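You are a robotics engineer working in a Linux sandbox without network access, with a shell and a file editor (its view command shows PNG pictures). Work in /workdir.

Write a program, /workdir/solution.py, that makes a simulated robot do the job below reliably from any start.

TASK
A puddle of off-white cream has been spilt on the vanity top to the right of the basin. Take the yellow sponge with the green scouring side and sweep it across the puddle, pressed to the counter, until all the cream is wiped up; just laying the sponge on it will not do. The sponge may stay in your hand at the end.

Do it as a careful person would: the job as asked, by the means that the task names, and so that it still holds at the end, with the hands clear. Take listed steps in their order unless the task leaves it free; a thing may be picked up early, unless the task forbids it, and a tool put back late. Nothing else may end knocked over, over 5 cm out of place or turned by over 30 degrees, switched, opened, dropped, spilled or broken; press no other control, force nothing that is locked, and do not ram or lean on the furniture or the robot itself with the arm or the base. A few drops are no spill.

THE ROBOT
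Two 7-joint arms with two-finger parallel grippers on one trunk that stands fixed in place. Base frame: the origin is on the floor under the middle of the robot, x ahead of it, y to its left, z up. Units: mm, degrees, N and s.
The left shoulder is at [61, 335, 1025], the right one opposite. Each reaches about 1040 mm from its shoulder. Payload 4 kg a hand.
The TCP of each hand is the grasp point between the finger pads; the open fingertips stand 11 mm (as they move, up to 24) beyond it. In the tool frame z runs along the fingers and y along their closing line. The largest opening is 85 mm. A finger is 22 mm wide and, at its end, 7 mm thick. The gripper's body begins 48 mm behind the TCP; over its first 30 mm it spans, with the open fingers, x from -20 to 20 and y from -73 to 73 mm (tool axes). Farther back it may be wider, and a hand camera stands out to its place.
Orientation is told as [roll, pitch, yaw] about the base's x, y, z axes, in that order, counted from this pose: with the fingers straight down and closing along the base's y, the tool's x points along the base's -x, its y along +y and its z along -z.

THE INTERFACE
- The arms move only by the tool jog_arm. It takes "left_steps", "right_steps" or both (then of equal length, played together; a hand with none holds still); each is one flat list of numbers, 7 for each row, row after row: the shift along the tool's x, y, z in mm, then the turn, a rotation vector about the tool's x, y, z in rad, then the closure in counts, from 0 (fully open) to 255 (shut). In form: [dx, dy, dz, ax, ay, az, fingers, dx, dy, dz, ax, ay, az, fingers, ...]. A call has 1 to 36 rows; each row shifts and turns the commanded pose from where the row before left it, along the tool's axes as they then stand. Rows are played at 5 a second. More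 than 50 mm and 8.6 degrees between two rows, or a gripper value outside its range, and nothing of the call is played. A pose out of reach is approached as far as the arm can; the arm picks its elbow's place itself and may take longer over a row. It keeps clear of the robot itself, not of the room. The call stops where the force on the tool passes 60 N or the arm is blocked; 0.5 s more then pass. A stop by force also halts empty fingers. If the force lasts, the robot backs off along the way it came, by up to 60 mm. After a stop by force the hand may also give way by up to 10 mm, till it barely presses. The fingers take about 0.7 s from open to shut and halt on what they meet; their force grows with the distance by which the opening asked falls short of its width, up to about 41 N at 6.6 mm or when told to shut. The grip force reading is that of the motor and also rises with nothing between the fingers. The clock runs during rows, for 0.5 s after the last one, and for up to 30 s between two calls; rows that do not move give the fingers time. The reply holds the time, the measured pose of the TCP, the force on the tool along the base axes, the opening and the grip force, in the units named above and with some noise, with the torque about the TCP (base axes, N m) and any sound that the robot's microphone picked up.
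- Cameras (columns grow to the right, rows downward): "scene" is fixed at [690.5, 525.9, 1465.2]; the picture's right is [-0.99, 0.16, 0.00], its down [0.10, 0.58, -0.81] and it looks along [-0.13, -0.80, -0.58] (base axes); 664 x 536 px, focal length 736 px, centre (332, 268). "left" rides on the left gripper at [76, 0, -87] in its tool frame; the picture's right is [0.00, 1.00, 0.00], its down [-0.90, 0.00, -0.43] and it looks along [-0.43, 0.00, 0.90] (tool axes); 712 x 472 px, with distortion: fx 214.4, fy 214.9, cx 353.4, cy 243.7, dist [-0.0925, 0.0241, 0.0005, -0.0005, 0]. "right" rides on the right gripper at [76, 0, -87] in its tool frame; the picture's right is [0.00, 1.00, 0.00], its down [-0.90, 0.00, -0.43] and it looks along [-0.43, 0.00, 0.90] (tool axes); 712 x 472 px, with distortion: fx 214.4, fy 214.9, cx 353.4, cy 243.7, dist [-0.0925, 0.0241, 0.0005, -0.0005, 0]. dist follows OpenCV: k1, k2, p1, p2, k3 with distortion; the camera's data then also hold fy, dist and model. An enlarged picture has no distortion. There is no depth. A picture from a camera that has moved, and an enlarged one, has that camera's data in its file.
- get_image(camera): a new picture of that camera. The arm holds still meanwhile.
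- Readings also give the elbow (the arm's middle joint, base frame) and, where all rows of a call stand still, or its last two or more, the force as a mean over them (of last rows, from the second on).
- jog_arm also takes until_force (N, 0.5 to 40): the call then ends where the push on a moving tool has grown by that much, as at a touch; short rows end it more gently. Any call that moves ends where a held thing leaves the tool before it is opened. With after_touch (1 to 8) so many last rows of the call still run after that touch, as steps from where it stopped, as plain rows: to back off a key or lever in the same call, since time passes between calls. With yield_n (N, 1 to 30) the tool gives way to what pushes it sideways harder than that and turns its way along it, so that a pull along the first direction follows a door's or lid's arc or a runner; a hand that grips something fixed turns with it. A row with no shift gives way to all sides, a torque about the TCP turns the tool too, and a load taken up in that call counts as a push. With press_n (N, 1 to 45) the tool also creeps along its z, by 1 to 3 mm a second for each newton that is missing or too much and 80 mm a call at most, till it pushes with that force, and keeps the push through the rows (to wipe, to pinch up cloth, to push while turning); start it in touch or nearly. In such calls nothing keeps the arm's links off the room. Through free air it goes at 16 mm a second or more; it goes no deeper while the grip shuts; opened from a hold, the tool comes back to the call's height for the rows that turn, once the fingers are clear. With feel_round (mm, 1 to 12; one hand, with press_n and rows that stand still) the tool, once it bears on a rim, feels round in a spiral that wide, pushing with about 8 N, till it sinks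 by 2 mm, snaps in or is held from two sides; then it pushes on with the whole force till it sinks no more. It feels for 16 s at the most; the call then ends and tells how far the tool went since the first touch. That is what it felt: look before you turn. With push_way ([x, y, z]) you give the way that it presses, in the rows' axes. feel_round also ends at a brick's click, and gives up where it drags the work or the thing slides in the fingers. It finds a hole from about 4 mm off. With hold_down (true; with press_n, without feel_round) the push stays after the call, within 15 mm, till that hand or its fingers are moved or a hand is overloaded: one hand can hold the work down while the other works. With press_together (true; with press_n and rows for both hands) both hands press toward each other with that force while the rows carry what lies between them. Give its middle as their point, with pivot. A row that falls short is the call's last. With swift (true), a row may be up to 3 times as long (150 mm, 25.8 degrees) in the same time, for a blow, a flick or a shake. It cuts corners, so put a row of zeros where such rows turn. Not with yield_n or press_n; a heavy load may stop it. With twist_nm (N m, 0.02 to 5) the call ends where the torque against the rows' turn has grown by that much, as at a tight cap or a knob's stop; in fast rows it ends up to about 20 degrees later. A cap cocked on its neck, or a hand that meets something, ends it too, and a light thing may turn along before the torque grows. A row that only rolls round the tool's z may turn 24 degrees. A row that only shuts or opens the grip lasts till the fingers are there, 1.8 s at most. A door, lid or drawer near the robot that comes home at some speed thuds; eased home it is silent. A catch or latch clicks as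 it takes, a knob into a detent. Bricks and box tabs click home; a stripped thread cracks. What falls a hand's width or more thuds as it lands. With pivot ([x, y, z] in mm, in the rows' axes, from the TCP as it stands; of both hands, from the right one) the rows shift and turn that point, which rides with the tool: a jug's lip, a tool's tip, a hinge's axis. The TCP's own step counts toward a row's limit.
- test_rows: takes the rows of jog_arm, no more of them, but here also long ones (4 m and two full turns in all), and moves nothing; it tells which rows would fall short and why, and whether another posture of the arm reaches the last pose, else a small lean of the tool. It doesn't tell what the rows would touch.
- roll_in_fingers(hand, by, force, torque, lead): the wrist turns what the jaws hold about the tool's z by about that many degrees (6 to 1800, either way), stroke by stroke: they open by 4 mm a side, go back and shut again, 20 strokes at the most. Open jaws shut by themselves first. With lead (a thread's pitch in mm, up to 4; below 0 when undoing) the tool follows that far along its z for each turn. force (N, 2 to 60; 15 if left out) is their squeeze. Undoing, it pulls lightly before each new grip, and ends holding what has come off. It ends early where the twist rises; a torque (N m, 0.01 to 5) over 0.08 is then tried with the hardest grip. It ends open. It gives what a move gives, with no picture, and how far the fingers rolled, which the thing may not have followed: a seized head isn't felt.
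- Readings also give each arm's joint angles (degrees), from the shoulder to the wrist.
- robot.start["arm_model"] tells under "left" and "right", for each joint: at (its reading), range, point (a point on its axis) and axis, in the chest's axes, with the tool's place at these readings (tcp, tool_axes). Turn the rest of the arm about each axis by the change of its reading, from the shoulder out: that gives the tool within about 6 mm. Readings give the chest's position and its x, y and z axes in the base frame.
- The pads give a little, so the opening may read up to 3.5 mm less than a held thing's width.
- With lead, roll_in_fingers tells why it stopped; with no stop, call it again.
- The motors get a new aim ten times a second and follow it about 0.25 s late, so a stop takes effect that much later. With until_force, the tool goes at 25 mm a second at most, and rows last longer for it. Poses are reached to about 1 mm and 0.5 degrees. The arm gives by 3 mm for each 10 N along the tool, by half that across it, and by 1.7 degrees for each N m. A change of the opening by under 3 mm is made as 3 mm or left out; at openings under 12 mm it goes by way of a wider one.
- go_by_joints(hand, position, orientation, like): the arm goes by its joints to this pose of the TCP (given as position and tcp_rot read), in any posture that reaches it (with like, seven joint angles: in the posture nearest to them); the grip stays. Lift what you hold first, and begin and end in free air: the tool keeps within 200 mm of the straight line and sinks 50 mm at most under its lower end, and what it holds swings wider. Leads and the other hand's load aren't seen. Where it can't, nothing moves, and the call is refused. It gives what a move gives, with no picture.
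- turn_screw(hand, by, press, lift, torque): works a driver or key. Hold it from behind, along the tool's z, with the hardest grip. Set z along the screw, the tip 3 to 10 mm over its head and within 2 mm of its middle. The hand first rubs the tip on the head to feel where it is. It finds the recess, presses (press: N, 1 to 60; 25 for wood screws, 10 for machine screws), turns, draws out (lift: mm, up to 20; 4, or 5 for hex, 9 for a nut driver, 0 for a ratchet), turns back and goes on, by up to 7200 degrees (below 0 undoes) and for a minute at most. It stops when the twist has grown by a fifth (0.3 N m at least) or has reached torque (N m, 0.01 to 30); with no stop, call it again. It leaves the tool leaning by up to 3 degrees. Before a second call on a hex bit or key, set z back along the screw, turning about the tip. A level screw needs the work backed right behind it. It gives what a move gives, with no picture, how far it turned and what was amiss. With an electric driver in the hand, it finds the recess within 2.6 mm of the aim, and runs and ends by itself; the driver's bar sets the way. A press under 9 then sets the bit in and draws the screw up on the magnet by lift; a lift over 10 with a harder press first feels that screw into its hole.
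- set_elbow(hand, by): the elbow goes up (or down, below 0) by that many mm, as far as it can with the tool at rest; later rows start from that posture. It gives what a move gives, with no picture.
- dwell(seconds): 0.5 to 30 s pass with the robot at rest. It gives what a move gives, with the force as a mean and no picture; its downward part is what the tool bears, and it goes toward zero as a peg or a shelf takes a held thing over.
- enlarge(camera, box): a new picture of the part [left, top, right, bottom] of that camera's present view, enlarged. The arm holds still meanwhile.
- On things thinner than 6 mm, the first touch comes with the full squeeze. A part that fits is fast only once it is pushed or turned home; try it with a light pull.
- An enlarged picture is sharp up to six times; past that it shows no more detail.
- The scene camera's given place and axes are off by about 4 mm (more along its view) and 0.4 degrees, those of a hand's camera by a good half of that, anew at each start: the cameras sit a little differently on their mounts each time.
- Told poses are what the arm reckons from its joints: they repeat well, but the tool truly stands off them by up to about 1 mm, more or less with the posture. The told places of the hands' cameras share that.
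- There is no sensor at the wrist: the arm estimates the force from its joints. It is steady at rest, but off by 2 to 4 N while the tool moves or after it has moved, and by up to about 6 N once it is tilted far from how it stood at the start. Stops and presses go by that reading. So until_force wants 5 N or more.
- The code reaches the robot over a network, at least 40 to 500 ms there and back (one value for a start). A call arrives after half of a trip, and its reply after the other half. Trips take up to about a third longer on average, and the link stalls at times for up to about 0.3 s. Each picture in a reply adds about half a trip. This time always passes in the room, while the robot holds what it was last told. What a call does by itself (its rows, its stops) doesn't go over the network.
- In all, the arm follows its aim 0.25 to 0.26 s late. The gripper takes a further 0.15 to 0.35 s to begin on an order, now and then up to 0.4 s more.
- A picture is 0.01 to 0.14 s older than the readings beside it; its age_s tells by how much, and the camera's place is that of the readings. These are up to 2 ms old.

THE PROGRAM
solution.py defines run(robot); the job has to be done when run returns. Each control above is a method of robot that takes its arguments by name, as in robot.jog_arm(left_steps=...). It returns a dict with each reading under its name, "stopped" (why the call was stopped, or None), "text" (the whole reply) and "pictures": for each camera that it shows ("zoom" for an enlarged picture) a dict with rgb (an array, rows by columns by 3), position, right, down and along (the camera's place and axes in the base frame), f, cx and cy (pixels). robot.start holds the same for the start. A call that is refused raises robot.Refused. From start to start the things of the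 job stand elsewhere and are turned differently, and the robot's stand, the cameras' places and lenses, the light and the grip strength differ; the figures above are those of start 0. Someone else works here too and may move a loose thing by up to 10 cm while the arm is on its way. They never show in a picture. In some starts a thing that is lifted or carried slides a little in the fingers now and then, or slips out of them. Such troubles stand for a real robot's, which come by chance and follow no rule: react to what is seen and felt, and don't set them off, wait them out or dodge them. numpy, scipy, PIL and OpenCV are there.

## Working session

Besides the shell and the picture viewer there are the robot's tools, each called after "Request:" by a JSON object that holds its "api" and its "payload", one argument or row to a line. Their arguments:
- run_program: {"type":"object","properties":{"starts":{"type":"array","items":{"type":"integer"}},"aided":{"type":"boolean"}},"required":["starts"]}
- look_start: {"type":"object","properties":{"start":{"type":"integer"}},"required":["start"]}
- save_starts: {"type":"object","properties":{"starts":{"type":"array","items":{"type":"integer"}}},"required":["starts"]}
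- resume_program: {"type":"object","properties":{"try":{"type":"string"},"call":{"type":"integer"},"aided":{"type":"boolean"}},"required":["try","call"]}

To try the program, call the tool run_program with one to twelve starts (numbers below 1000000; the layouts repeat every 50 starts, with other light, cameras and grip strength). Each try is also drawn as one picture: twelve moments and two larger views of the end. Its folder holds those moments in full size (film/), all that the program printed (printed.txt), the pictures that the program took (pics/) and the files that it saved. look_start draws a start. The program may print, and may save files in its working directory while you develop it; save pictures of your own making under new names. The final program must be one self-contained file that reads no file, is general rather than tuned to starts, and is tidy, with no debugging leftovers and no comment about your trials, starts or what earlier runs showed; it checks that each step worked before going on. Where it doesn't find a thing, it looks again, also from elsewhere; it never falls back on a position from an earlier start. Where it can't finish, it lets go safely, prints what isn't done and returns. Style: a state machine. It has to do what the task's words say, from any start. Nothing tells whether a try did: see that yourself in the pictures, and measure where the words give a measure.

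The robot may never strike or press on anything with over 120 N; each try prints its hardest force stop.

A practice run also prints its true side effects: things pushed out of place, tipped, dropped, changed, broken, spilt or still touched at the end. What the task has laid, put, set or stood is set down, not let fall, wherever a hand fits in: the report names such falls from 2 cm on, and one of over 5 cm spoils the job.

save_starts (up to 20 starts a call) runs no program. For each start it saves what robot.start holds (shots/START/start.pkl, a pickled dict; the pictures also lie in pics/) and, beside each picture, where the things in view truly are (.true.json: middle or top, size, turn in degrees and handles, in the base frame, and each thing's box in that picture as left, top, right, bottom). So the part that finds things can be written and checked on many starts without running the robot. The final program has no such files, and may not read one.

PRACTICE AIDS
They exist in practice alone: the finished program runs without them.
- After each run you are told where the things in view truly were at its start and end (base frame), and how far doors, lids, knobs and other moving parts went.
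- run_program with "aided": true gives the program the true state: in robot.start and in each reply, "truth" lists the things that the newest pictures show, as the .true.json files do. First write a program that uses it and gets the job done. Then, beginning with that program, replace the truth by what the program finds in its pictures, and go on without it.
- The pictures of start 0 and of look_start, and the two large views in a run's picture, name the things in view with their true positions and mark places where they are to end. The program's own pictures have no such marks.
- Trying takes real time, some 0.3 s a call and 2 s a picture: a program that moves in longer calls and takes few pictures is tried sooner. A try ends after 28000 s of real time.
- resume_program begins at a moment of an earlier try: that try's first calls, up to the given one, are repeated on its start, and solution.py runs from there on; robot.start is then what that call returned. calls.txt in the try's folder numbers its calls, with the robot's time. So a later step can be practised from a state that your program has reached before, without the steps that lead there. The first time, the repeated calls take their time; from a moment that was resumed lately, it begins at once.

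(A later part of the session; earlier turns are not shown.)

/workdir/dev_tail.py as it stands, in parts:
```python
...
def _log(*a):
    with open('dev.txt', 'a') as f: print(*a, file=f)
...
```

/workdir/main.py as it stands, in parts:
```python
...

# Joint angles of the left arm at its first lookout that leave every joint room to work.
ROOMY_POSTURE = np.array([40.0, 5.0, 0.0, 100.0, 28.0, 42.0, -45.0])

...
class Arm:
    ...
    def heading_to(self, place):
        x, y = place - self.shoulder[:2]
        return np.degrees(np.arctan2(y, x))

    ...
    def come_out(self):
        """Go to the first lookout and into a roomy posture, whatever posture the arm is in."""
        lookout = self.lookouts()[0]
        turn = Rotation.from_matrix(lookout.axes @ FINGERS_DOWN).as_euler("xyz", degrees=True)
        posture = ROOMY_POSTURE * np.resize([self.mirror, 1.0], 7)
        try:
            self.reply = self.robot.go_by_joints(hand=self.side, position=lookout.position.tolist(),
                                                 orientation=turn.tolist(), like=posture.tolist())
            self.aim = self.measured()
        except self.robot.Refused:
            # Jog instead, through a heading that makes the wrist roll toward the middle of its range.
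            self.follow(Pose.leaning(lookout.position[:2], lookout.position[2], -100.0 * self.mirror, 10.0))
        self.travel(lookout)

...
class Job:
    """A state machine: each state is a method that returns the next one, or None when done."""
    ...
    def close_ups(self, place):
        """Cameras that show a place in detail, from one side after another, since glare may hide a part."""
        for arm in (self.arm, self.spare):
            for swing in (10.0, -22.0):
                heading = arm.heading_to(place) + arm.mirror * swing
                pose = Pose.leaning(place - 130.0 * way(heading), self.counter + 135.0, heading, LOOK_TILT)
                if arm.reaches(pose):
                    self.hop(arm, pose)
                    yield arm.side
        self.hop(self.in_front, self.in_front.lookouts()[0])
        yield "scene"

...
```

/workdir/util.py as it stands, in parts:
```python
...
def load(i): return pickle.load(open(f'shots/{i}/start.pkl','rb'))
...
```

View /workdir/m0.png

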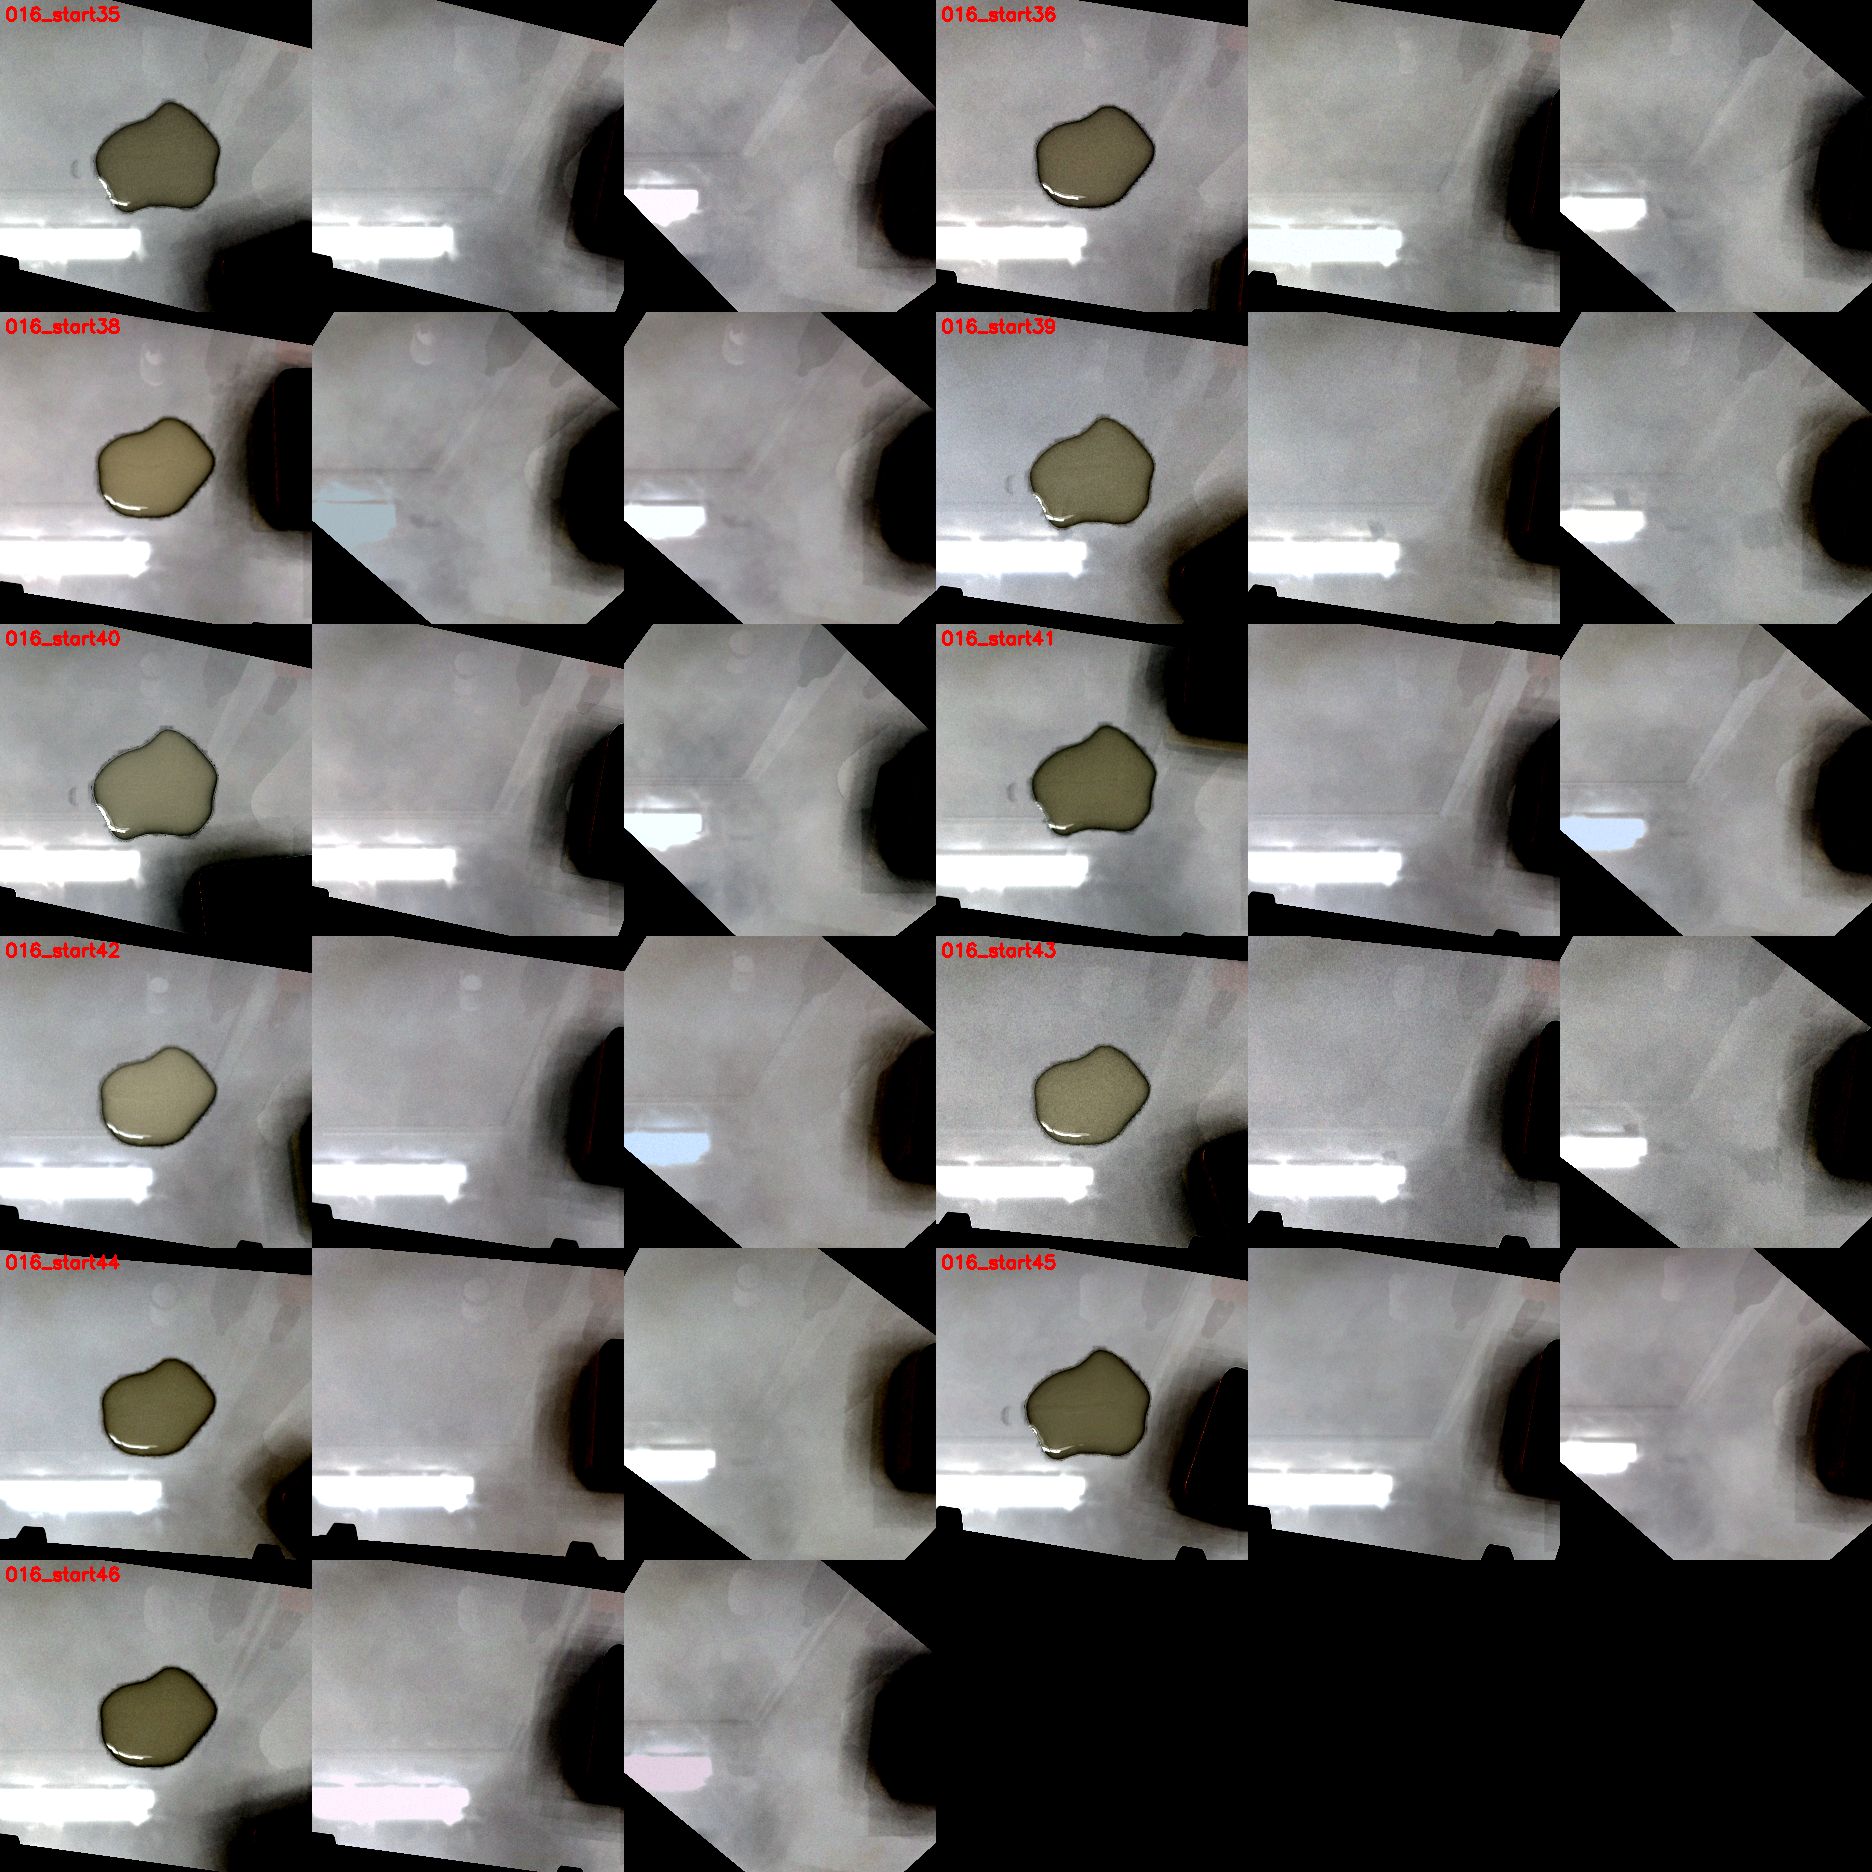

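View /workdir/runs/029_start328/film.png

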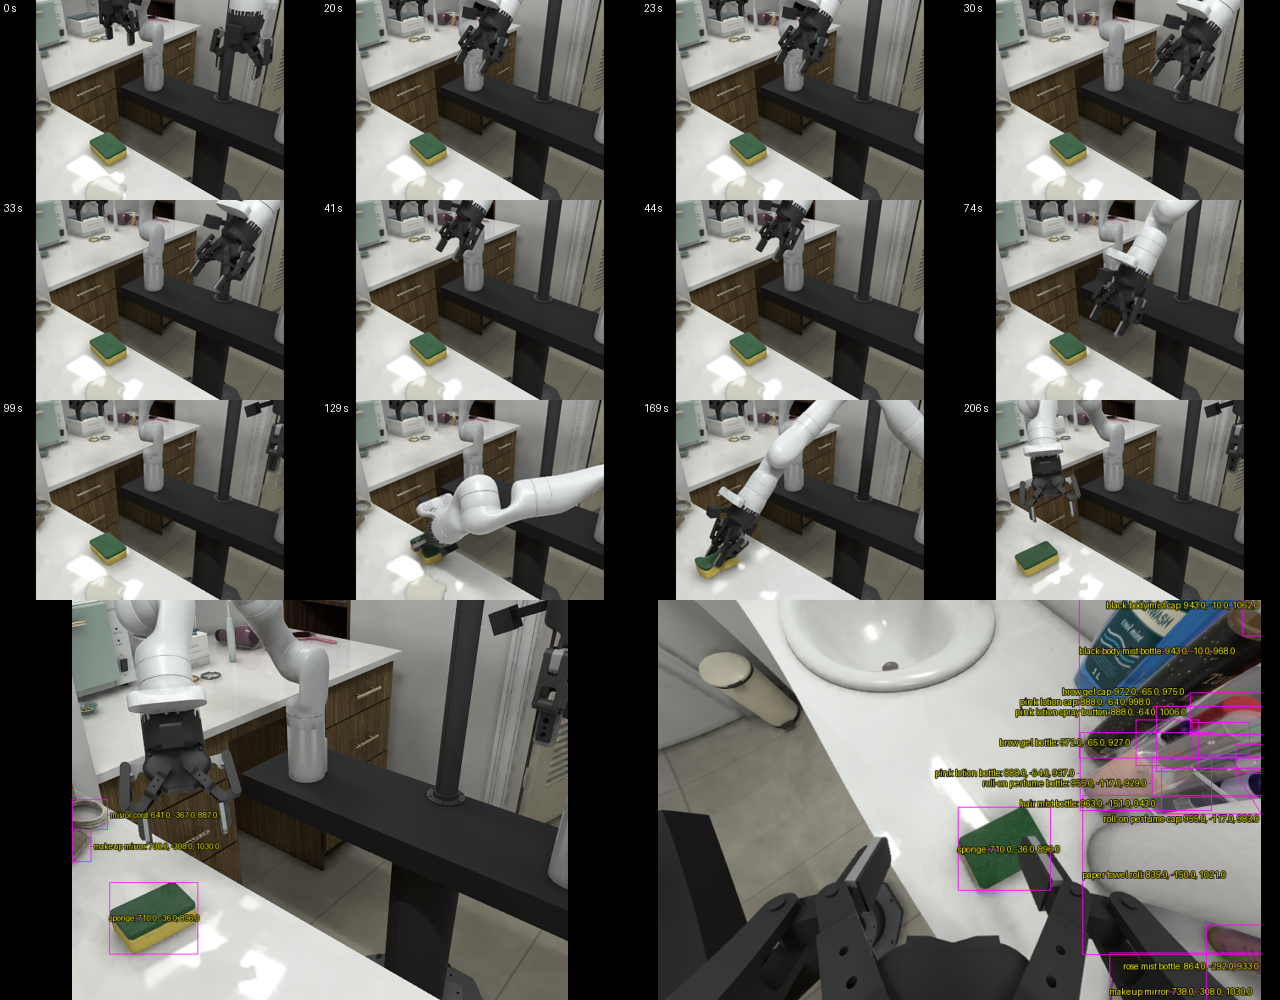

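```bash
cd /workdir && cut -c1-260 runs/029_start328/dev.txt; python3 summ.py 029
```

```text
STATE make_room
   r t3.3 n13 aim[ 381.1 -335.3 1159.8] at[381.4, -335.2, 1159.0] [0.1, 0.1, -90.2] F[-0.7, -0.1, 1.2] op85.2 ff0.1 j[-7.  1. -6. 85.  0. 94. 91.] e[  67. -336. 1445.]  
   COME_OUT left
   l t14.5 n1 aim[ 514.5   56.7 1119.8] at[514.2, 56.5, 1119.7] [-0.4, 40.1, 167.7] F[1.0, -0.8, -0.3] op85.2 ff0.1 j[ 43.   6.   1. 100.  29.  42. -46.] e[  97.  303. 1443.]  
  -> None counter None grasp None cream None
STATE locate_sponge
  -> [633.6  -2.9] 911.0 80.3 counter 880.0 grasp None cream None
STATE locate_cream
   MAP left wide [633.6  -2.9] None
   MAP scene wide [633.6  -2.9] None
   l t25.6 n6 aim[ 494.5  206.7 1119.8] at[494.2, 206.9, 1120.2] [0.3, 40.4, 155.2] F[1.8, 0.7, -0.1] op85.2 ff0.1 j[ 45.  -9.  31. 113.  -7.  35.  17.] e[  22.  377. 1441.]  
   MAP left wide [633.6  -2.9] None
   MAP scene wide [633.6  -2.9] None
   l t36.3 n9 aim[ 484.5  -53.3 1119.8] at[484.3, -54.1, 1119.9] [-0.2, 39.9, 164.9] F[1.7, 0.2, -0.7] op85.2 ff0.1 j[ 58.  14.   4.  90.  32.  48. -55.] e[ 119.  248. 1433.]  
   MAP left wide [633.6  -2.9] None
   MAP scene wide [633.6  -2.9] None
   l t48.2 n14 aim[ 384.5  326.7 1159.8] at[384.0, 326.4, 1159.7] [-0.2, 0.2, 90.2] F[1.1, -0.2, 0.3] op85.2 ff0.0 j[19.  1. 19. 85. -0. 94. 90.] e[  70.  333. 1445.]  
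   COME_OUT right
   r t51.8 n11 aim[ 511.1  -65.3 1119.8] at[511.0, -64.5, 1119.3] [-0.2, 9.8, -79.8] F[0.6, 0.1, 0.6] op85.2 ff0.1 j[ 16.  29. -17.  57.  -1.  92.  69.] e[ 255. -280. 1394.]  
   r t55.5 n14 aim[ 511.1  -65.3 1119.8] at[511.2, -65.5, 1118.8] [-0.1, 40.1, -168.2] F[0.2, 1.1, -1.0] op85.2 ff0.0 j[ 46.   5.   6. 101.  27.  41. -44.] e[  90. -307. 1444.]  
   MAP right wide [633.6  -2.9] 0.0
   r t60.4 n13 aim[ 381.1 -335.3 1159.8] at[381.6, -335.0, 1159.7] [0.0, 0.0, -89.8] F[0.3, -1.6, 1.6] op85.2 ff0.0 j[23.  0. 25. 85. -0. 94. 92.] e[  68. -333. 1446.]  
   COME_OUT left
   l t69.3 n1 aim[ 514.5   56.7 1119.8] at[513.8, 56.3, 1120.1] [-0.1, 40.0, 167.9] F[0.5, 1.2, -0.4] op85.2 ff0.1 j[ 45.   6.   4. 100.  28.  42. -45.] e[  96.  302. 1443.]  
   l t71.1 n5 aim[ 601.2  115.9 1015. ] at[600.6, 115.5, 1013.9] [0.0, 39.8, 170.7] F[1.6, 0.9, 0.3] op85.2 ff0.1 j[ 31.  18.   4. 106.  30.  21. -43.] e[ 173.  269. 1426.]  
   MAP left close [729.6  95.1] None
   l t77.2 n5 aim[ 631.8  180.7 1015. ] at[631.1, 179.5, 1015.4] [-0.3, 40.3, 138.6] F[0.3, 0.0, -0.5] op85.2 ff0.0 j[-36.  34. -60.  99.  21.  26.  16.] e[ 242.  475. 1376.]  
   MAP left close [729.6  95.1] None
   l t84.2 n11 aim[ 384.5  326.7 1159.8] at[384.2, 326.0, 1159.3] [0.0, 0.1, 90.0] F[1.0, -0.4, 1.3] op85.2 ff0.2 j[-66.  20. -94.  83.  20.  98.  65.] e[ 105.  464. 1421.]  
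   COME_OUT right
   r t87.6 n11 aim[ 511.1  -65.3 1119.8] at[511.5, -64.8, 1119.5] [-0.1, 10.0, -79.8] F[0.3, 0.0, 0.3] op85.2 ff0.1 j[ 33.  28.  16.  58. -17.  94.  80.] e[ 229. -228. 1397.]  
   r t91.4 n14 aim[ 511.1  -65.3 1119.8] at[511.0, -65.3, 1119.3] [-0.2, 40.0, -167.9] F[-0.3, 1.1, -1.5] op85.2 ff0.0 j[ 84.   6.  48. 102.  19.  39. -36.] e[  72. -286. 1443.]  
   r t93.6 n7 aim[ 609.7   44.8 1015. ] at[609.4, 46.5, 1014.7] [-0.1, 40.0, -157.4] F[-0.4, 0.0, 0.0] op85.2 ff0.1 j[57. 29. 27. 91. -8. 24. -8.] e[ 177. -162. 1392.]  
   MAP right close [729.6  95.1] 0.026
  -> [633.6  -2.9] 911.0 80.3 counter 880.0 grasp None cream [690.4  43.3] [773.7 143.4]
STATE feel_counter
   r t99.0 n16 aim[ 381.1 -335.3 1159.8] at[381.4, -335.7, 1159.7] [-0.1, 0.1, -89.9] F[-0.4, -0.3, 1.0] op85.2 ff0.1 j[15.  1. 17. 85. -0. 94. 92.] e[  68. -334. 1446.]  
   COME_OUT left
   l t107.2 n1 aim[ 514.5   56.7 1119.8] at[514.8, 57.2, 1120.5] [0.1, 39.6, 168.4] F[0.6, 0.2, 0.9] op34.4 ff0.0 j[ 38.   6.  -4.  99.  29.  43. -46.] e[ 101.  305. 1443.]  
   l t110.5 n11 aim[753.7 180.1 950.7] at[753.1, 182.1, 950.0] [0.1, 44.5, 161.2] F[1.0, 0.0, -1.1] op34.4 ff0.1 j[ -2.  38. -18.  92.  20.   8.  -7.] e[ 314.  346. 1360.]  
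   l t112.6 n6 aim[753.7 180.1 919.7] at[752.2, 181.6, 918.8] [0.1, 44.5, 161.1] F[1.3, -0.4, 0.4] op34.4 ff0.0 j[ -0.  40. -15.  94.  20.   4.  -8.] e[ 328.  337. 1349.]  
   l t115.9 n29 aim[751.4 181.9 904.1] at[751.4, 181.9, 904.1] [0.0, 44.7, 161.1] F[0.5, -0.6, 0.5] op34.4 ff0.5 j[  1.  41. -13.  95.  20.   1.  -8.] e[ 335.  332. 1343.] stopped in row 12 (left hand): the force on the tool changed by as much as was asked; th
   l t117.6 n4 aim[753.7 180.1 950.7] at[754.4, 181.0, 950.7] [-0.1, 44.8, 160.6] F[1.2, 0.3, -0.4] op34.4 ff0.0 j[ -2.  38. -18.  92.  20.   8.  -7.] e[ 315.  347. 1359.]  
  -> [633.6  -2.9] 911.0 80.3 counter 880.4 grasp None cream [690.4  43.3] [773.7 143.4]
STATE approach
   l t121.0 n13 aim[641.3  42.4 982.1] at[641.7, 43.4, 981.7] [-0.2, 45.0, 80.2] F[0.8, -1.3, -1.2] op84.8 ff0.1 j[-17.  69. -78.  56.  25.  72.  68.] e[ 431.  453. 1181.]  
  -> [631.4  -2.2] 911.9 80.4 counter 880.4 grasp (-100, 45) cream [690.4  43.3] [773.7 143.4]
STATE take_sponge
   l t123.8 n4 aim[631.4  -2.2 944.1] at[631.7, -2.2, 943.2] [-0.1, 45.0, 80.3] F[0.1, -0.9, -1.0] op84.8 ff0.1 j[-14.  71. -76.  60.  26.  65.  66.] e[ 442.  432. 1168.]  
   l t125.8 n5 aim[631.4  -2.2 916.1] at[631.7, -2.1, 915.5] [-0.1, 45.0, 80.2] F[0.5, -1.7, -0.5] op84.8 ff0.1 j[-14.  73. -75.  62.  27.  62.  67.] e[ 446.  436. 1154.]  
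   l t128.9 n4 aim[631.4  -2.2 916.1] at[632.8, -1.4, 918.8] [-0.1, 44.9, 80.4] F[0.3, -0.3, 4.0] op36.0 ff7.5 j[-14.  73. -75.  61.  27.  63.  67.] e[ 446.  435. 1156.]  
   l t130.6 n4 aim[631.4  -2.2 938.1] at[632.0, -2.1, 938.0] [0.1, 44.8, 80.5] F[0.4, -1.0, -0.8] op35.6 ff5.0 j[-13.  71. -75.  60.  26.  65.  66.] e[ 443.  432. 1167.]  
  -> [631.4  -2.2] 911.9 80.4 counter 880.4 grasp (-100, 45) cream [690.4  43.3] [773.7 143.4]
STATE wipe
   l t135.0 n18 aim[714.7  -2.9 938.1] at[715.8, -1.3, 938.1] [0.0, 45.1, 170.2] F[1.1, 1.5, -0.3] op35.6 ff5.6 j[ 48.  42.  25.  86.   8.  13. -33.] e[ 255.  121. 1334.]  
   l t136.3 n2 aim[714.7  -2.9 929.3] at[714.7, -2.9, 928.7] [0.0, 45.1, 170.3] F[0.3, 0.7, 0.8] op35.6 ff5.6 j[ 49.  43.  25.  87.   7.  11. -33.] e[ 256.  116. 1330.]  
   l t137.7 n3 aim[714.7  -2.9 912.1] at[715.8, -3.7, 917.8] [0.3, 45.6, 170.4] F[-0.3, 0.7, 7.2] op36.0 ff7.1 j[ 49.  44.  26.  87.   7.   9. -34.] e[ 259.  111. 1324.]  
   l t138.8 n1 aim[714.7  -2.9 909.5] at[715.9, -3.6, 916.2] [0.3, 45.7, 170.4] F[0.1, 0.9, 8.1] op36.0 ff7.2 j[ 49.  44.  26.  88.   7.   9. -34.] e[ 259.  110. 1323.]  
   l t139.9 n1 aim[714.7  -2.9 907.5] at[715.9, -3.9, 915.2] [0.3, 45.8, 170.4] F[0.4, 1.1, 8.8] op36.4 ff7.9 j[ 49.  45.  26.  88.   7.   8. -34.] e[ 260.  109. 1322.]  
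   l t140.9 n1 aim[714.7  -2.9 905.5] at[716.4, -4.0, 914.2] [0.3, 45.8, 170.4] F[-0.2, 1.1, 10.2] op36.4 ff8.5 j[ 49.  45.  26.  88.   7.   8. -34.] e[ 260.  108. 1321.]  
   l t145.8 n20 aim[747.2 188.7 905.5] at[748.6, 182.2, 914.1] [0.7, 46.0, 170.3] F[1.3, -4.8, 8.4] op36.4 ff8.3 j[ 15.  38.   4.  97.  17.  -2. -20.] e[ 315.  268. 1354.]  
   l t147.4 n4 aim[773.1 184.3 905.5] at[772.6, 182.1, 913.6] [0.2, 45.6, 170.2] F[-4.2, 1.7, 8.5] op36.4 ff9.2 j[ 13.  41.   2.  92.  17.   2. -19.] e[ 329.  272. 1343.]  
   l t148.5 n1 aim[773.1 184.3 903.5] at[772.9, 182.0, 912.7] [0.2, 45.8, 170.2] F[-4.3, 1.7, 9.9] op36.4 ff8.8 j[ 13.  41.   2.  92.  17.   2. -19.] e[ 330.  271. 1342.]  
   l t153.4 n20 aim[740.5  -7.3 903.5] at[744.4, -2.0, 913.2] [-0.3, 45.9, 170.5] F[2.3, 7.7, 10.9] op36.4 ff8.8 j[ 46.  47.  24.  82.   7.  11. -33.] e[ 280.  112. 1309.]  
   l t155.6 n7 aim[688.9   1.5 903.5] at[693.8, 1.1, 912.0] [0.4, 46.2, 170.5] F[7.2, -1.7, 9.2] op36.4 ff7.9 j[ 52.  43.  29.  93.   7.   5. -35.] e[ 242.  103. 1329.]  
   l t156.7 n1 aim[688.9   1.5 901.5] at[693.8, 1.2, 911.4] [0.4, 46.3, 170.5] F[7.2, -1.4, 9.9] op36.4 ff8.9 j[ 52.  43.  29.  93.   7.   5. -35.] e[ 242.  103. 1329.]  
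   l t161.6 n20 aim[721.4 193.1 901.5] at[722.8, 184.9, 911.7] [0.9, 46.2, 170.3] F[-0.8, -5.1, 11.1] op36.4 ff9.0 j[ 17.  36.   6. 103.  19.  -6. -23.] e[ 301.  262. 1363.]  
   l t163.7 n4 aim[747.2 188.7 901.5] at[746.3, 185.3, 910.8] [0.1, 45.8, 170.1] F[-4.7, -0.7, 12.1] op36.8 ff10.3 j[ 16.  39.   5.  98.  20.  -2. -23.] e[ 314.  264. 1353.]  
   l t169.2 n23 aim[708.9 -37.4 901.5] at[712.8, -32.1, 911.6] [-0.4, 45.9, 170.5] F[2.2, 7.0, 10.6] op36.4 ff9.1 j[ 53.  47.  28.  84.  11.  12. -41.] e[ 253.   88. 1310.]  
   l t170.7 n3 aim[708.9 -37.4 916.1] at[709.8, -36.5, 918.7] [-0.2, 45.4, 170.3] F[1.6, 3.6, 2.7] op35.6 ff6.8 j[ 52.  46.  27.  84.  11.  13. -41.] e[ 251.   93. 1315.]  
   l t174.3 n4 aim[708.9 -37.4 916.1] at[710.5, -35.7, 920.7] [-0.4, 45.4, 170.1] F[0.6, 0.6, -0.2] op85.2 ff0.1 j[ 52.  46.  26.  83.  11.  13. -40.] e[ 251.   94. 1316.]  
   l t176.3 n6 aim[691.4 -34.5 978.8] at[691.2, -35.3, 978.3] [0.1, 45.1, 170.5] F[1.2, 1.7, 0.4] op85.2 ff0.0 j[ 53.  39.  26.  83.  12.  20. -39.] e[ 226.  118. 1349.]  
  -> [631.4  -2.2] 911.9 80.4 counter 880.4 grasp (-100, 45) cream [690.4  43.3] [773.7 143.4]
STATE inspect
   l t178.6 n6 aim[ 603.7  114.3 1015.4] at[603.5, 114.0, 1014.3] [0.2, 40.1, 171.0] F[2.0, 1.3, 0.3] op85.2 ff0.1 j[ 44.  18.  21. 106.  13.  18. -28.] e[ 161.  240. 1423.]  
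   MAP left close [732.   93.3] None
   l t184.8 n5 aim[ 634.3  179.1 1015.4] at[634.1, 179.0, 1014.6] [-0.2, 40.0, 138.8] F[0.7, 1.0, 0.4] op85.2 ff0.1 j[-30.  30. -48.  98.   2.  26.  32.] e[ 234.  438. 1392.]  
   MAP left close [732.   93.3] None
   l t192.1 n11 aim[ 384.5  326.7 1159.8] at[383.9, 326.3, 1158.2] [-0.1, 0.2, 90.3] F[1.4, -0.4, 0.0] op85.2 ff0.0 j[-60.   6. -67.  83.   6.  94.  83.] e[  73.  370. 1444.]  
   COME_OUT right
   r t195.5 n11 aim[ 511.1  -65.3 1119.8] at[510.8, -65.1, 1119.3] [-0.1, 10.0, -80.0] F[-0.6, -0.3, 0.7] op85.2 ff0.2 j[ 27.  27.   5.  58. -12.  92.  76.] e[ 235. -246. 1398.]  
   r t199.2 n14 aim[ 511.1  -65.3 1119.8] at[510.8, -65.1, 1118.9] [-0.2, 39.7, -167.8] F[-0.6, 1.3, -0.7] op85.2 ff0.0 j[ 70.   5.  33. 102.  22.  40. -39.] e[  80. -294. 1444.]  
   r t201.5 n7 aim[ 612.    43.4 1015.4] at[611.9, 44.3, 1014.9] [0.0, 40.1, -157.4] F[0.2, 0.2, -1.4] op85.2 ff0.1 j[ 52.  28.  19.  91.   2.  24. -17.] e[ 189. -177. 1395.]  
   MAP right close [732.   93.3] 0.0
   r t204.7 n5 aim[ 656.7  -12.6 1015.4] at[656.2, -12.7, 1014.3] [-0.1, 40.1, -125.6] F[0.2, 0.4, -0.9] op85.2 ff0.0 j[ -4.  37. -38.  82.   1.  32.  33.] e[ 308. -355. 1364.]  
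   MAP right close [732.   93.3] 0.0
  -> [631.4  -2.2] 911.9 80.4 counter 880.4 grasp (-100, 45) cream [690.4  43.3] [773.7 143.4]
029_start36 SCFaGWI minz 910.5 ff 5.4 elbow 1149.0 j3 -71.0 21.0 ['[672.1 -58.5] 917.3 84.9 counter 880.7 grasp (-95, 45) '] [" the arm can: row 10 (row 10: joint 6, 7 at its end (1 is at the shoulder); short by 6.0 mm and 2.0 degrees)']", "['right hand out of reach, approached as far as the arm can: row 10 (row 10: joint 6, 7 at its end ("]
029_start37 SCFaGWI minz 912.3 ff 4.6 elbow 1303.0 j3 -53.0 32.0 ['[712.2  12.5] 908.5 -0.4 counter 880.5 grasp (0, 45) '] 
029_start38 SCFaGWI minz 909.3 ff 5.6 elbow 1264.0 j3 -55.0 23.0 ['[785.  -31.3] 913.6 2.5 counter 880.4 grasp (3, 45) '] 
029_start237 SCFaGWI minz 912.2 ff 5.1 elbow 1302.0 j3 -54.0 32.0 ['[710.1   9.4] 912.8 -0.6 counter 880.5 grasp (-1, 45) '] 
029_start328 SCFaGWI minz 910.8 ff 5.6 elbow 1154.0 j3 -94.0 31.0 ['[631.4  -2.2] 911.9 80.4 counter 880.4 grasp (-100, 45) '] 
029_start333 SCFaGWI minz 909.0 ff 5.6 elbow 1160.0 j3 -63.0 14.0 ['[736.9 -56.1] 917.9 -80.9 counter 879.4 grasp (-81, 45) '] 
```

```bash
cd /workdir && grep -n -i "go_by" runs/029_start328/calls.txt | cut -c1-400; grep -n "^   r\|FELL" runs/029_start36/dev.txt | cut -c1-330; python3 - <<'EOF'
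import pickle,glob,numpy as np
np.set_printoptions(precision=2,suppress=True)
f=sorted(glob.glob('shots/*/start.pkl'))[0]
s=pickle.load(open(f,'rb'))
for side in ('left','right'):
    m=s['arm_model'][side]
    print(side, m['at'], m['range']); print(np.array(m['axis']))
EOF
```

```text
2:2 13.4 s go_by_joints
56:56 68.2 s go_by_joints
81:81 105.5 s go_by_joints
2:   FELLSHORT right [47.2, 43.1, 129.1, 87.3, -36.9, 117.3, -175.5] ['right hand out of reach, approached as far as the arm can: row 10 (row 10: joint 6, 7 at its end (1 is at the shoulder); short by 6.0 mm and 2.0 degrees)']
left [10.75, 19.39, -26.82, 74.01, 8.62, 88.58, 143.52] [[-175.0, 175.0], [-126.0, 126.0], [-175.0, 175.0], [2.0, 145.0], [-175.0, 175.0], [-117.0, 117.0], [-175.0, 175.0]]
[[ 0.    0.   -1.  ]
 [ 0.19  0.98  0.  ]
 [ 0.33 -0.06  0.94]
 [ 0.58  0.8  -0.15]
 [ 0.8  -0.59 -0.03]
 [ 0.59  0.8   0.  ]
 [-0.    0.   -1.  ]]
right [-32.24, 18.15, -69.56, 85.34, 16.99, 88.19, 143.11] [[-175.0, 175.0], [-126.0, 126.0], [-175.0, 175.0], [2.0, 145.0], [-175.0, 175.0], [-117.0, 117.0], [-175.0, 175.0]]
[[ 0.    0.    1.  ]
 [ 0.53  0.85  0.  ]
 [-0.26  0.17 -0.95]
 [-0.57  0.77  0.29]
 [-0.8  -0.6   0.03]
 [-0.6   0.8  -0.  ]
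 [-0.   -0.    1.  ]]
```

```bash
cd /workdir && python3 - <<'EOF'
s=open('main.py').read()
s=s.replace("""        posture = ROOMY_POSTURE * np.resize([self.mirror, 1.0], 7)
""","")
s=s.replace("like=posture.tolist())","like=ROOMY_POSTURE)")
s=s.replace("""# Joint angles of the left arm at its first lookout that leave every joint room to work.
ROOMY_POSTURE = np.array([40.0, 5.0, 0.0, 100.0, 28.0, 42.0, -45.0])""","""# Joint angles of either arm at its first lookout that leave every joint room to work.
ROOMY_POSTURE = [40.0, 5.0, 0.0, 100.0, 28.0, 42.0, -45.0]""")
s=s.replace("heading = arm.heading_to(place) + arm.mirror * swing","heading = arm.heading_to(place) + swing")
open('main.py','w').write(s)
EOF
cat > dev_post.py <<'EOF'

# dev: left camera unusable for the counter; log refusals
_cm = Job.counter_map
def _blind(self, camera, place, close):
    return None if camera in ('left', 'scene') else _cm(self, camera, place, close)
Job.counter_map = _blind
_r0 = Job.run
def _r1(self):
    class P:
        def __init__(s, r): s.r = r
        def __getattr__(s, n): return getattr(s.r, n)
        def go_by_joints(s, **k):
            try: return s.r.go_by_joints(**k)
            except s.r.Refused as e:
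                _log('   REFUSED', k['hand'], e); raise
    self.arm.robot = self.spare.robot = P(self.robot)
    _r0(self)
Job.run = _r1
EOF
cat main.py dev_tail.py dev_post.py > solution.py && python3 -c "import solution"
```

```text
(no output)
```

Request:
{"api": "run_program", "payload": {
  "starts": [36,381,30,404,333,2]
}}

```text
start 36: the program ran to its end; ended at 151 s after 69 calls; force stops 0; side effects: none; picture: runs/030_start36/film.png
truly, at the start (base frame, mm): sponge middle [672.0, -61.0, 896.0]; night light middle [629.0, -532.0, 1218.0], turned 180.0 degrees; night light switch middle [634.0, -511.0, 1178.0], slid to 0.0 (shut 0.0, open 10.0)
truly, at the end (base frame, mm): sponge middle [766.0, -40.0, 896.0]; pink lotion spray button middle [938.0, -64.0, 1006.0], slid to -0.0 (shut 0.0, open 5.0); pink lotion cap middle [938.0, -64.0, 998.0], turned -96.0 degrees; paper towel roll middle [885.0, -150.0, 1021.0], turned 110.0 degrees; pink lotion bottle middle [938.0, -64.0, 937.0], turned -96.0 degrees; black body mist cap middle [993.0, -10.0, 1062.0], turned -102.0 degrees; black body mist bottle middle [993.0, -10.0, 968.0], turned -102.0 degrees; mirror light knob middle [759.0, -265.0, 918.0], turned to 0.0 degrees (shut 0.0, open 90.0); brow gel cap middle [1022.0, -65.0, 975.0], turned -90.0 degrees; roll-on perfume cap middle [1005.0, -117.0, 983.0], turned -90.0 degrees; brow gel bottle middle [1022.0, -65.0, 927.0], turned -90.0 degrees; roll-on perfume bottle middle [1005.0, -117.0, 929.0], turned -90.0 degrees; makeup mirror middle [788.0, -308.0, 1030.0], turned -146.0 degrees; hair mist spray button middle [1013.0, -151.0, 1017.0], slid to -0.0 (shut 0.0, open 5.0); mouthwash bottle middle [1078.0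, 69.0, 1009.0], turned -104.0 degrees; hair mist bottle middle [1013.0, -151.0, 943.0], turned 110.0 degrees
truly, parts that move: night light switch slides from 0 (shut) to 10 (open) mm: 0 at the start, 0 to 0 on the way, 0 at the end; makeup mirror head turns from -20 (shut) to 200 (open) degrees: 37 at the start, 37 to 37 on the way, 37 at the end; mirror light knob turns from 0 (shut) to 90 (open) degrees: 0 at the start, 0 to 0 on the way, 0 at the end; pink lotion spray button slides from 0 (shut) to 5 (open) mm: -0 at the start, -0 to -0 on the way, -0 at the end; hair mist spray button slides from 0 (shut) to 5 (open) mm: -0 at the start, -0 to -0 on the way, -0 at the end; cold tap lever turns from 0 (shut) to 75 (open) degrees: 0 at the start, 0 to 0 on the way, 0 at the end; eye wash box flap turns from 0 (shut) to 160 (open) degrees: -0 at the start, -0 to -0 on the way, -0 at the end
Done: the cream is wiped up and the sponge lies on the counter.

start 381: the program ran to its end; ended at 160 s after 65 calls; force stops 0; side effects: none; picture: runs/030_start381/film.png
truly, at the start (base frame, mm): sponge middle [620.0, -112.0, 896.0]; makeup mirror head middle [738.0, -358.0, 1173.0], turned to 37.0 degrees (shut -20.0, open 200.0); night light switch middle [584.0, -561.0, 1178.0], slid to 0.0 (shut 0.0, open 10.0); night light middle [579.0, -582.0, 1218.0], turned 180.0 degrees; mirror light knob middle [709.0, -315.0, 918.0], turned to 0.0 degrees (shut 0.0, open 90.0); mirror cord middle [641.0, -417.0, 887.0]; makeup mirror middle [738.0, -358.0, 1030.0], turned -146.0 degrees
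truly, at the end (base frame, mm): sponge middle [712.0, -85.0, 896.0]; pink lotion spray button middle [888.0, -114.0, 1006.0], slid to -0.0 (shut 0.0, open 5.0); pink lotion cap middle [888.0, -114.0, 998.0], turned -96.0 degrees; paper towel roll middle [835.0, -200.0, 1021.0], turned 110.0 degrees; pink lotion bottle middle [888.0, -114.0, 937.0], turned -96.0 degrees; black body mist bottle middle [943.0, -60.0, 968.0], turned -102.0 degrees; mirror light knob middle [709.0, -315.0, 918.0], turned to 0.0 degrees (shut 0.0, open 90.0); brow gel cap middle [972.0, -115.0, 975.0], turned -90.0 degrees; roll-on perfume cap middle [955.0, -167.0, 983.0], turned -90.0 degrees; brow gel bottle middle [972.0, -115.0, 927.0], turned -90.0 degrees; roll-on perfume bottle middle [955.0, -167.0, 929.0], turned -90.0 degrees; makeup mirror middle [738.0, -358.0, 1030.0], turned -146.0 degrees; mouthwash bottle middle [1028.0, 19.0, 1009.0], turned -104.0 degrees; hair mist bottle middle [963.0, -201.0, 943.0], turned 110.0 degrees; makeup mirror head middle [738.0, -358.0, 1173.0], turned to 37.0 degrees (shut -20.0, open 200.0); purple body mist bottle middle [1038.0, -63.0, 957.0], turned -60.0 degrees
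truly, parts that move: makeup mirror head turns from -20 (shut) to 200 (open) degrees: 37 at the start, 37 to 37 on the way, 37 at the end; night light switch slides from 0 (shut) to 10 (open) mm: 0 at the start, 0 to 0 on the way, 0 at the end; mirror light knob turns from 0 (shut) to 90 (open) degrees: 0 at the start, 0 to 0 on the way, 0 at the end; pink lotion spray button slides from 0 (shut) to 5 (open) mm: -0 at the start, -0 to -0 on the way, -0 at the end; hair mist spray button slides from 0 (shut) to 5 (open) mm: -0 at the start, -0 to -0 on the way, -0 at the end; cold tap lever turns from 0 (shut) to 75 (open) degrees: 0 at the start, 0 to 0 on the way, 0 at the end
Done: the cream is wiped up and the sponge lies on the counter.

start 30: the program ran to its end; ended at 177 s after 78 calls; force stops 0; side effects: none; picture: runs/030_start30/film.png
truly, at the start (base frame, mm): sponge middle [711.0, -96.0, 896.0]; night light switch middle [634.0, -561.0, 1178.0], slid to 0.0 (shut 0.0, open 10.0); makeup mirror head middle [788.0, -358.0, 1173.0], turned to 37.0 degrees (shut -20.0, open 200.0); night light middle [629.0, -582.0, 1218.0], turned 180.0 degrees
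truly, at the end (base frame, mm): sponge middle [759.0, -84.0, 896.0]; pink lotion spray button middle [938.0, -114.0, 1006.0], slid to -0.0 (shut 0.0, open 5.0); pink lotion cap middle [938.0, -114.0, 998.0], turned -96.0 degrees; paper towel roll middle [885.0, -200.0, 1021.0], turned 110.0 degrees; pink lotion bottle middle [938.0, -114.0, 937.0], turned -96.0 degrees; black body mist bottle middle [993.0, -60.0, 968.0], turned -102.0 degrees; mirror light knob middle [759.0, -315.0, 918.0], turned to 0.0 degrees (shut 0.0, open 90.0); brow gel cap middle [1022.0, -115.0, 975.0], turned -90.0 degrees; roll-on perfume cap middle [1005.0, -167.0, 983.0], turned -90.0 degrees; brow gel bottle middle [1022.0, -115.0, 927.0], turned -90.0 degrees; roll-on perfume bottle middle [1005.0, -167.0, 929.0], turned -90.0 degrees; makeup mirror middle [788.0, -358.0, 1030.0], turned -146.0 degrees; mouthwash bottle middle [1078.0, 19.0, 1009.0], turned -104.0 degrees; hair mist bottle middle [1013.0, -201.0, 943.0], turned 110.0 degrees; makeup mirror head middle [788.0, -358.0, 1173.0], turned to 37.0 degrees (shut -20.0, open 200.0); purple body mist bottle middle [1088.0, -63.0, 957.0], turned -60.0 degrees
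truly, parts that move: night light switch slides from 0 (shut) to 10 (open) mm: 0 at the start, 0 to 0 on the way, 0 at the end; makeup mirror head turns from -20 (shut) to 200 (open) degrees: 37 at the start, 37 to 37 on the way, 37 at the end; mirror light knob turns from 0 (shut) to 90 (open) degrees: 0 at the start, 0 to 0 on the way, 0 at the end; pink lotion spray button slides from 0 (shut) to 5 (open) mm: -0 at the start, -0 to -0 on the way, -0 at the end; eye wash box flap turns from 0 (shut) to 160 (open) degrees: -0 at the start, -0 to -0 on the way, -0 at the end; cold tap lever turns from 0 (shut) to 75 (open) degrees: 0 at the start, 0 to 0 on the way, 0 at the end; right vanity drawer slides from 0 (shut) to 360 (open) mm: 0 at the start, 0 to 0 on the way, 0 at the end
Done: the cream is wiped up and the sponge lies on the counter.

start 404: the program ran to its end; ended at 160 s after 67 calls; force stops 0; side effects: none; picture: runs/030_start404/film.png
truly, at the start (base frame, mm): sponge middle [672.0, -94.0, 896.0]; makeup mirror head middle [788.0, -358.0, 1173.0], turned to 37.0 degrees (shut -20.0, open 200.0); night light switch middle [634.0, -561.0, 1178.0], slid to 0.0 (shut 0.0, open 10.0); night light middle [629.0, -582.0, 1218.0], turned 180.0 degrees
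truly, at the end (base frame, mm): sponge middle [758.0, -84.0, 896.0]; pink lotion spray button middle [938.0, -114.0, 1006.0], slid to -0.0 (shut 0.0, open 5.0); pink lotion cap middle [938.0, -114.0, 998.0], turned -96.0 degrees; paper towel roll middle [885.0, -200.0, 1021.0], turned 110.0 degrees; pink lotion bottle middle [938.0, -114.0, 937.0], turned -96.0 degrees; black body mist bottle middle [993.0, -60.0, 968.0], turned -102.0 degrees; mirror light knob middle [759.0, -315.0, 918.0], turned to 0.0 degrees (shut 0.0, open 90.0); brow gel cap middle [1022.0, -115.0, 975.0], turned -90.0 degrees; roll-on perfume cap middle [1005.0, -167.0, 983.0], turned -90.0 degrees; brow gel bottle middle [1022.0, -115.0, 927.0], turned -90.0 degrees; roll-on perfume bottle middle [1005.0, -167.0, 929.0], turned -90.0 degrees; makeup mirror middle [788.0, -358.0, 1030.0], turned -146.0 degrees; mouthwash bottle middle [1078.0, 19.0, 1009.0], turned -104.0 degrees; hair mist bottle middle [1013.0, -201.0, 943.0], turned 110.0 degrees; makeup mirror head middle [788.0, -358.0, 1173.0], turned to 37.0 degrees (shut -20.0, open 200.0)
truly, parts that move: makeup mirror head turns from -20 (shut) to 200 (open) degrees: 37 at the start, 37 to 37 on the way, 37 at the end; night light switch slides from 0 (shut) to 10 (open) mm: 0 at the start, 0 to 0 on the way, 0 at the end; mirror light knob turns from 0 (shut) to 90 (open) degrees: 0 at the start, 0 to 0 on the way, 0 at the end; pink lotion spray button slides from 0 (shut) to 5 (open) mm: -0 at the start, -0 to -0 on the way, -0 at the end; eye wash box flap turns from 0 (shut) to 160 (open) degrees: -0 at the start, -0 to -0 on the way, -0 at the end; cold tap lever turns from 0 (shut) to 75 (open) degrees: 0 at the start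, 0 to 0 on the way, 0 at the end; right vanity drawer slides from 0 (shut) to 360 (open) mm: 0 at the start, 0 to 0 on the way, 0 at the end
Done: the cream is wiped up and the sponge lies on the counter.

start 333: the program ran to its end; ended at 179 s after 67 calls; force stops 0; side effects: none; picture: runs/030_start333/film.png
truly, at the start (base frame, mm): sponge middle [740.0, -58.0, 896.0]; makeup mirror head middle [838.0, -308.0, 1173.0], turned to 37.0 degrees (shut -20.0, open 200.0); mirror cord middle [741.0, -367.0, 887.0]; mirror light knob middle [809.0, -265.0, 918.0], turned to 0.0 degrees (shut 0.0, open 90.0)
truly, at the end (base frame, mm): sponge middle [817.0, -39.0, 896.0]; pink lotion spray button middle [988.0, -64.0, 1006.0], slid to -0.0 (shut 0.0, open 5.0); pink lotion cap middle [988.0, -64.0, 998.0], turned -96.0 degrees; paper towel roll middle [935.0, -150.0, 1021.0], turned 110.0 degrees; pink lotion bottle middle [988.0, -64.0, 937.0], turned -96.0 degrees; black body mist bottle middle [1043.0, -10.0, 968.0], turned -102.0 degrees; mirror light knob middle [809.0, -265.0, 918.0], turned to 0.0 degrees (shut 0.0, open 90.0); brow gel cap middle [1072.0, -65.0, 975.0], turned -90.0 degrees; roll-on perfume cap middle [1055.0, -117.0, 983.0], turned -90.0 degrees; brow gel bottle middle [1072.0, -65.0, 927.0], turned -90.0 degrees; roll-on perfume bottle middle [1055.0, -117.0, 929.0], turned -90.0 degrees; makeup mirror middle [838.0, -308.0, 1030.0], turned -146.0 degrees; mouthwash bottle middle [1128.0, 69.0, 1009.0], turned -104.0 degrees; hair mist bottle middle [1063.0, -151.0, 943.0], turned 110.0 degrees; makeup mirror head middle [838.0, -308.0, 1173.0], turned to 37.0 degrees (shut -20.0, open 200.0);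 rose mist cap middle [964.0, -292.0, 992.0], turned -125.0 degrees
truly, parts that move: makeup mirror head turns from -20 (shut) to 200 (open) degrees: 37 at the start, 37 to 37 on the way, 37 at the end; mirror light knob turns from 0 (shut) to 90 (open) degrees: 0 at the start, 0 to 0 on the way, 0 at the end; pink lotion spray button slides from 0 (shut) to 5 (open) mm: -0 at the start, -0 to -0 on the way, -0 at the end; eye wash box flap turns from 0 (shut) to 160 (open) degrees: -0 at the start, -0 to -0 on the way, -0 at the end; cold tap lever turns from 0 (shut) to 75 (open) degrees: 0 at the start, 0 to 0 on the way, 0 at the end
Done: the cream is wiped up and the sponge lies on the counter.

start 2: the program ran to its end; ended at 158 s after 67 calls; force stops 0; side effects: none; picture: runs/030_start2/film.png
truly, at the start (base frame, mm): sponge middle [670.0, 15.0, 896.0]; mirror cord middle [691.0, -367.0, 887.0]; mirror light knob middle [759.0, -265.0, 918.0], turned to 0.0 degrees (shut 0.0, open 90.0); makeup mirror head middle [788.0, -308.0, 1173.0], turned to 37.0 degrees (shut -20.0, open 200.0); makeup mirror middle [788.0, -308.0, 1030.0], turned -146.0 degrees; tissue box middle [716.0, -480.0, 936.0], turned -90.0 degrees
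truly, at the end (base frame, mm): sponge middle [766.0, -39.0, 896.0]; pink lotion spray button middle [938.0, -64.0, 1006.0], slid to -0.0 (shut 0.0, open 5.0); pink lotion cap middle [938.0, -64.0, 998.0], turned -96.0 degrees; paper towel roll middle [885.0, -150.0, 1021.0], turned 110.0 degrees; pink lotion bottle middle [938.0, -64.0, 937.0], turned -96.0 degrees; black body mist bottle middle [993.0, -10.0, 968.0], turned -102.0 degrees; mirror light knob middle [759.0, -265.0, 918.0], turned to 0.0 degrees (shut 0.0, open 90.0); brow gel cap middle [1022.0, -65.0, 975.0], turned -90.0 degrees; roll-on perfume cap middle [1005.0, -117.0, 983.0], turned -90.0 degrees; brow gel bottle middle [1022.0, -65.0, 927.0], turned -90.0 degrees; roll-on perfume bottle middle [1005.0, -117.0, 929.0], turned -90.0 degrees; makeup mirror middle [788.0, -308.0, 1030.0], turned -146.0 degrees; mouthwash bottle middle [1078.0, 69.0, 1009.0], turned -104.0 degrees; hair mist bottle middle [1013.0, -151.0, 943.0], turned 110.0 degrees; makeup mirror head middle [788.0, -308.0, 1173.0], turned to 37.0 degrees (shut -20.0, open 200.0); purple body mist bottle middle [1088.0, -13.0, 957.0], turned -60.0 degrees
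truly, parts that move: mirror light knob turns from 0 (shut) to 90 (open) degrees: 0 at the start, 0 to 0 on the way, 0 at the end; makeup mirror head turns from -20 (shut) to 200 (open) degrees: 37 at the start, 37 to 37 on the way, 37 at the end; pink lotion spray button slides from 0 (shut) to 5 (open) mm: -0 at the start, -0 to -0 on the way, -0 at the end; eye wash box flap turns from 0 (shut) to 160 (open) degrees: -0 at the start, -0 to -0 on the way, -0 at the end; cold tap lever turns from 0 (shut) to 75 (open) degrees: 0 at the start, 0 to 0 on the way, 0 at the end; right vanity drawer slides from 0 (shut) to 360 (open) mm: 0 at the start, 0 to 0 on the way, 0 at the end
Done: the cream is wiped up and the sponge lies on the counter.
```

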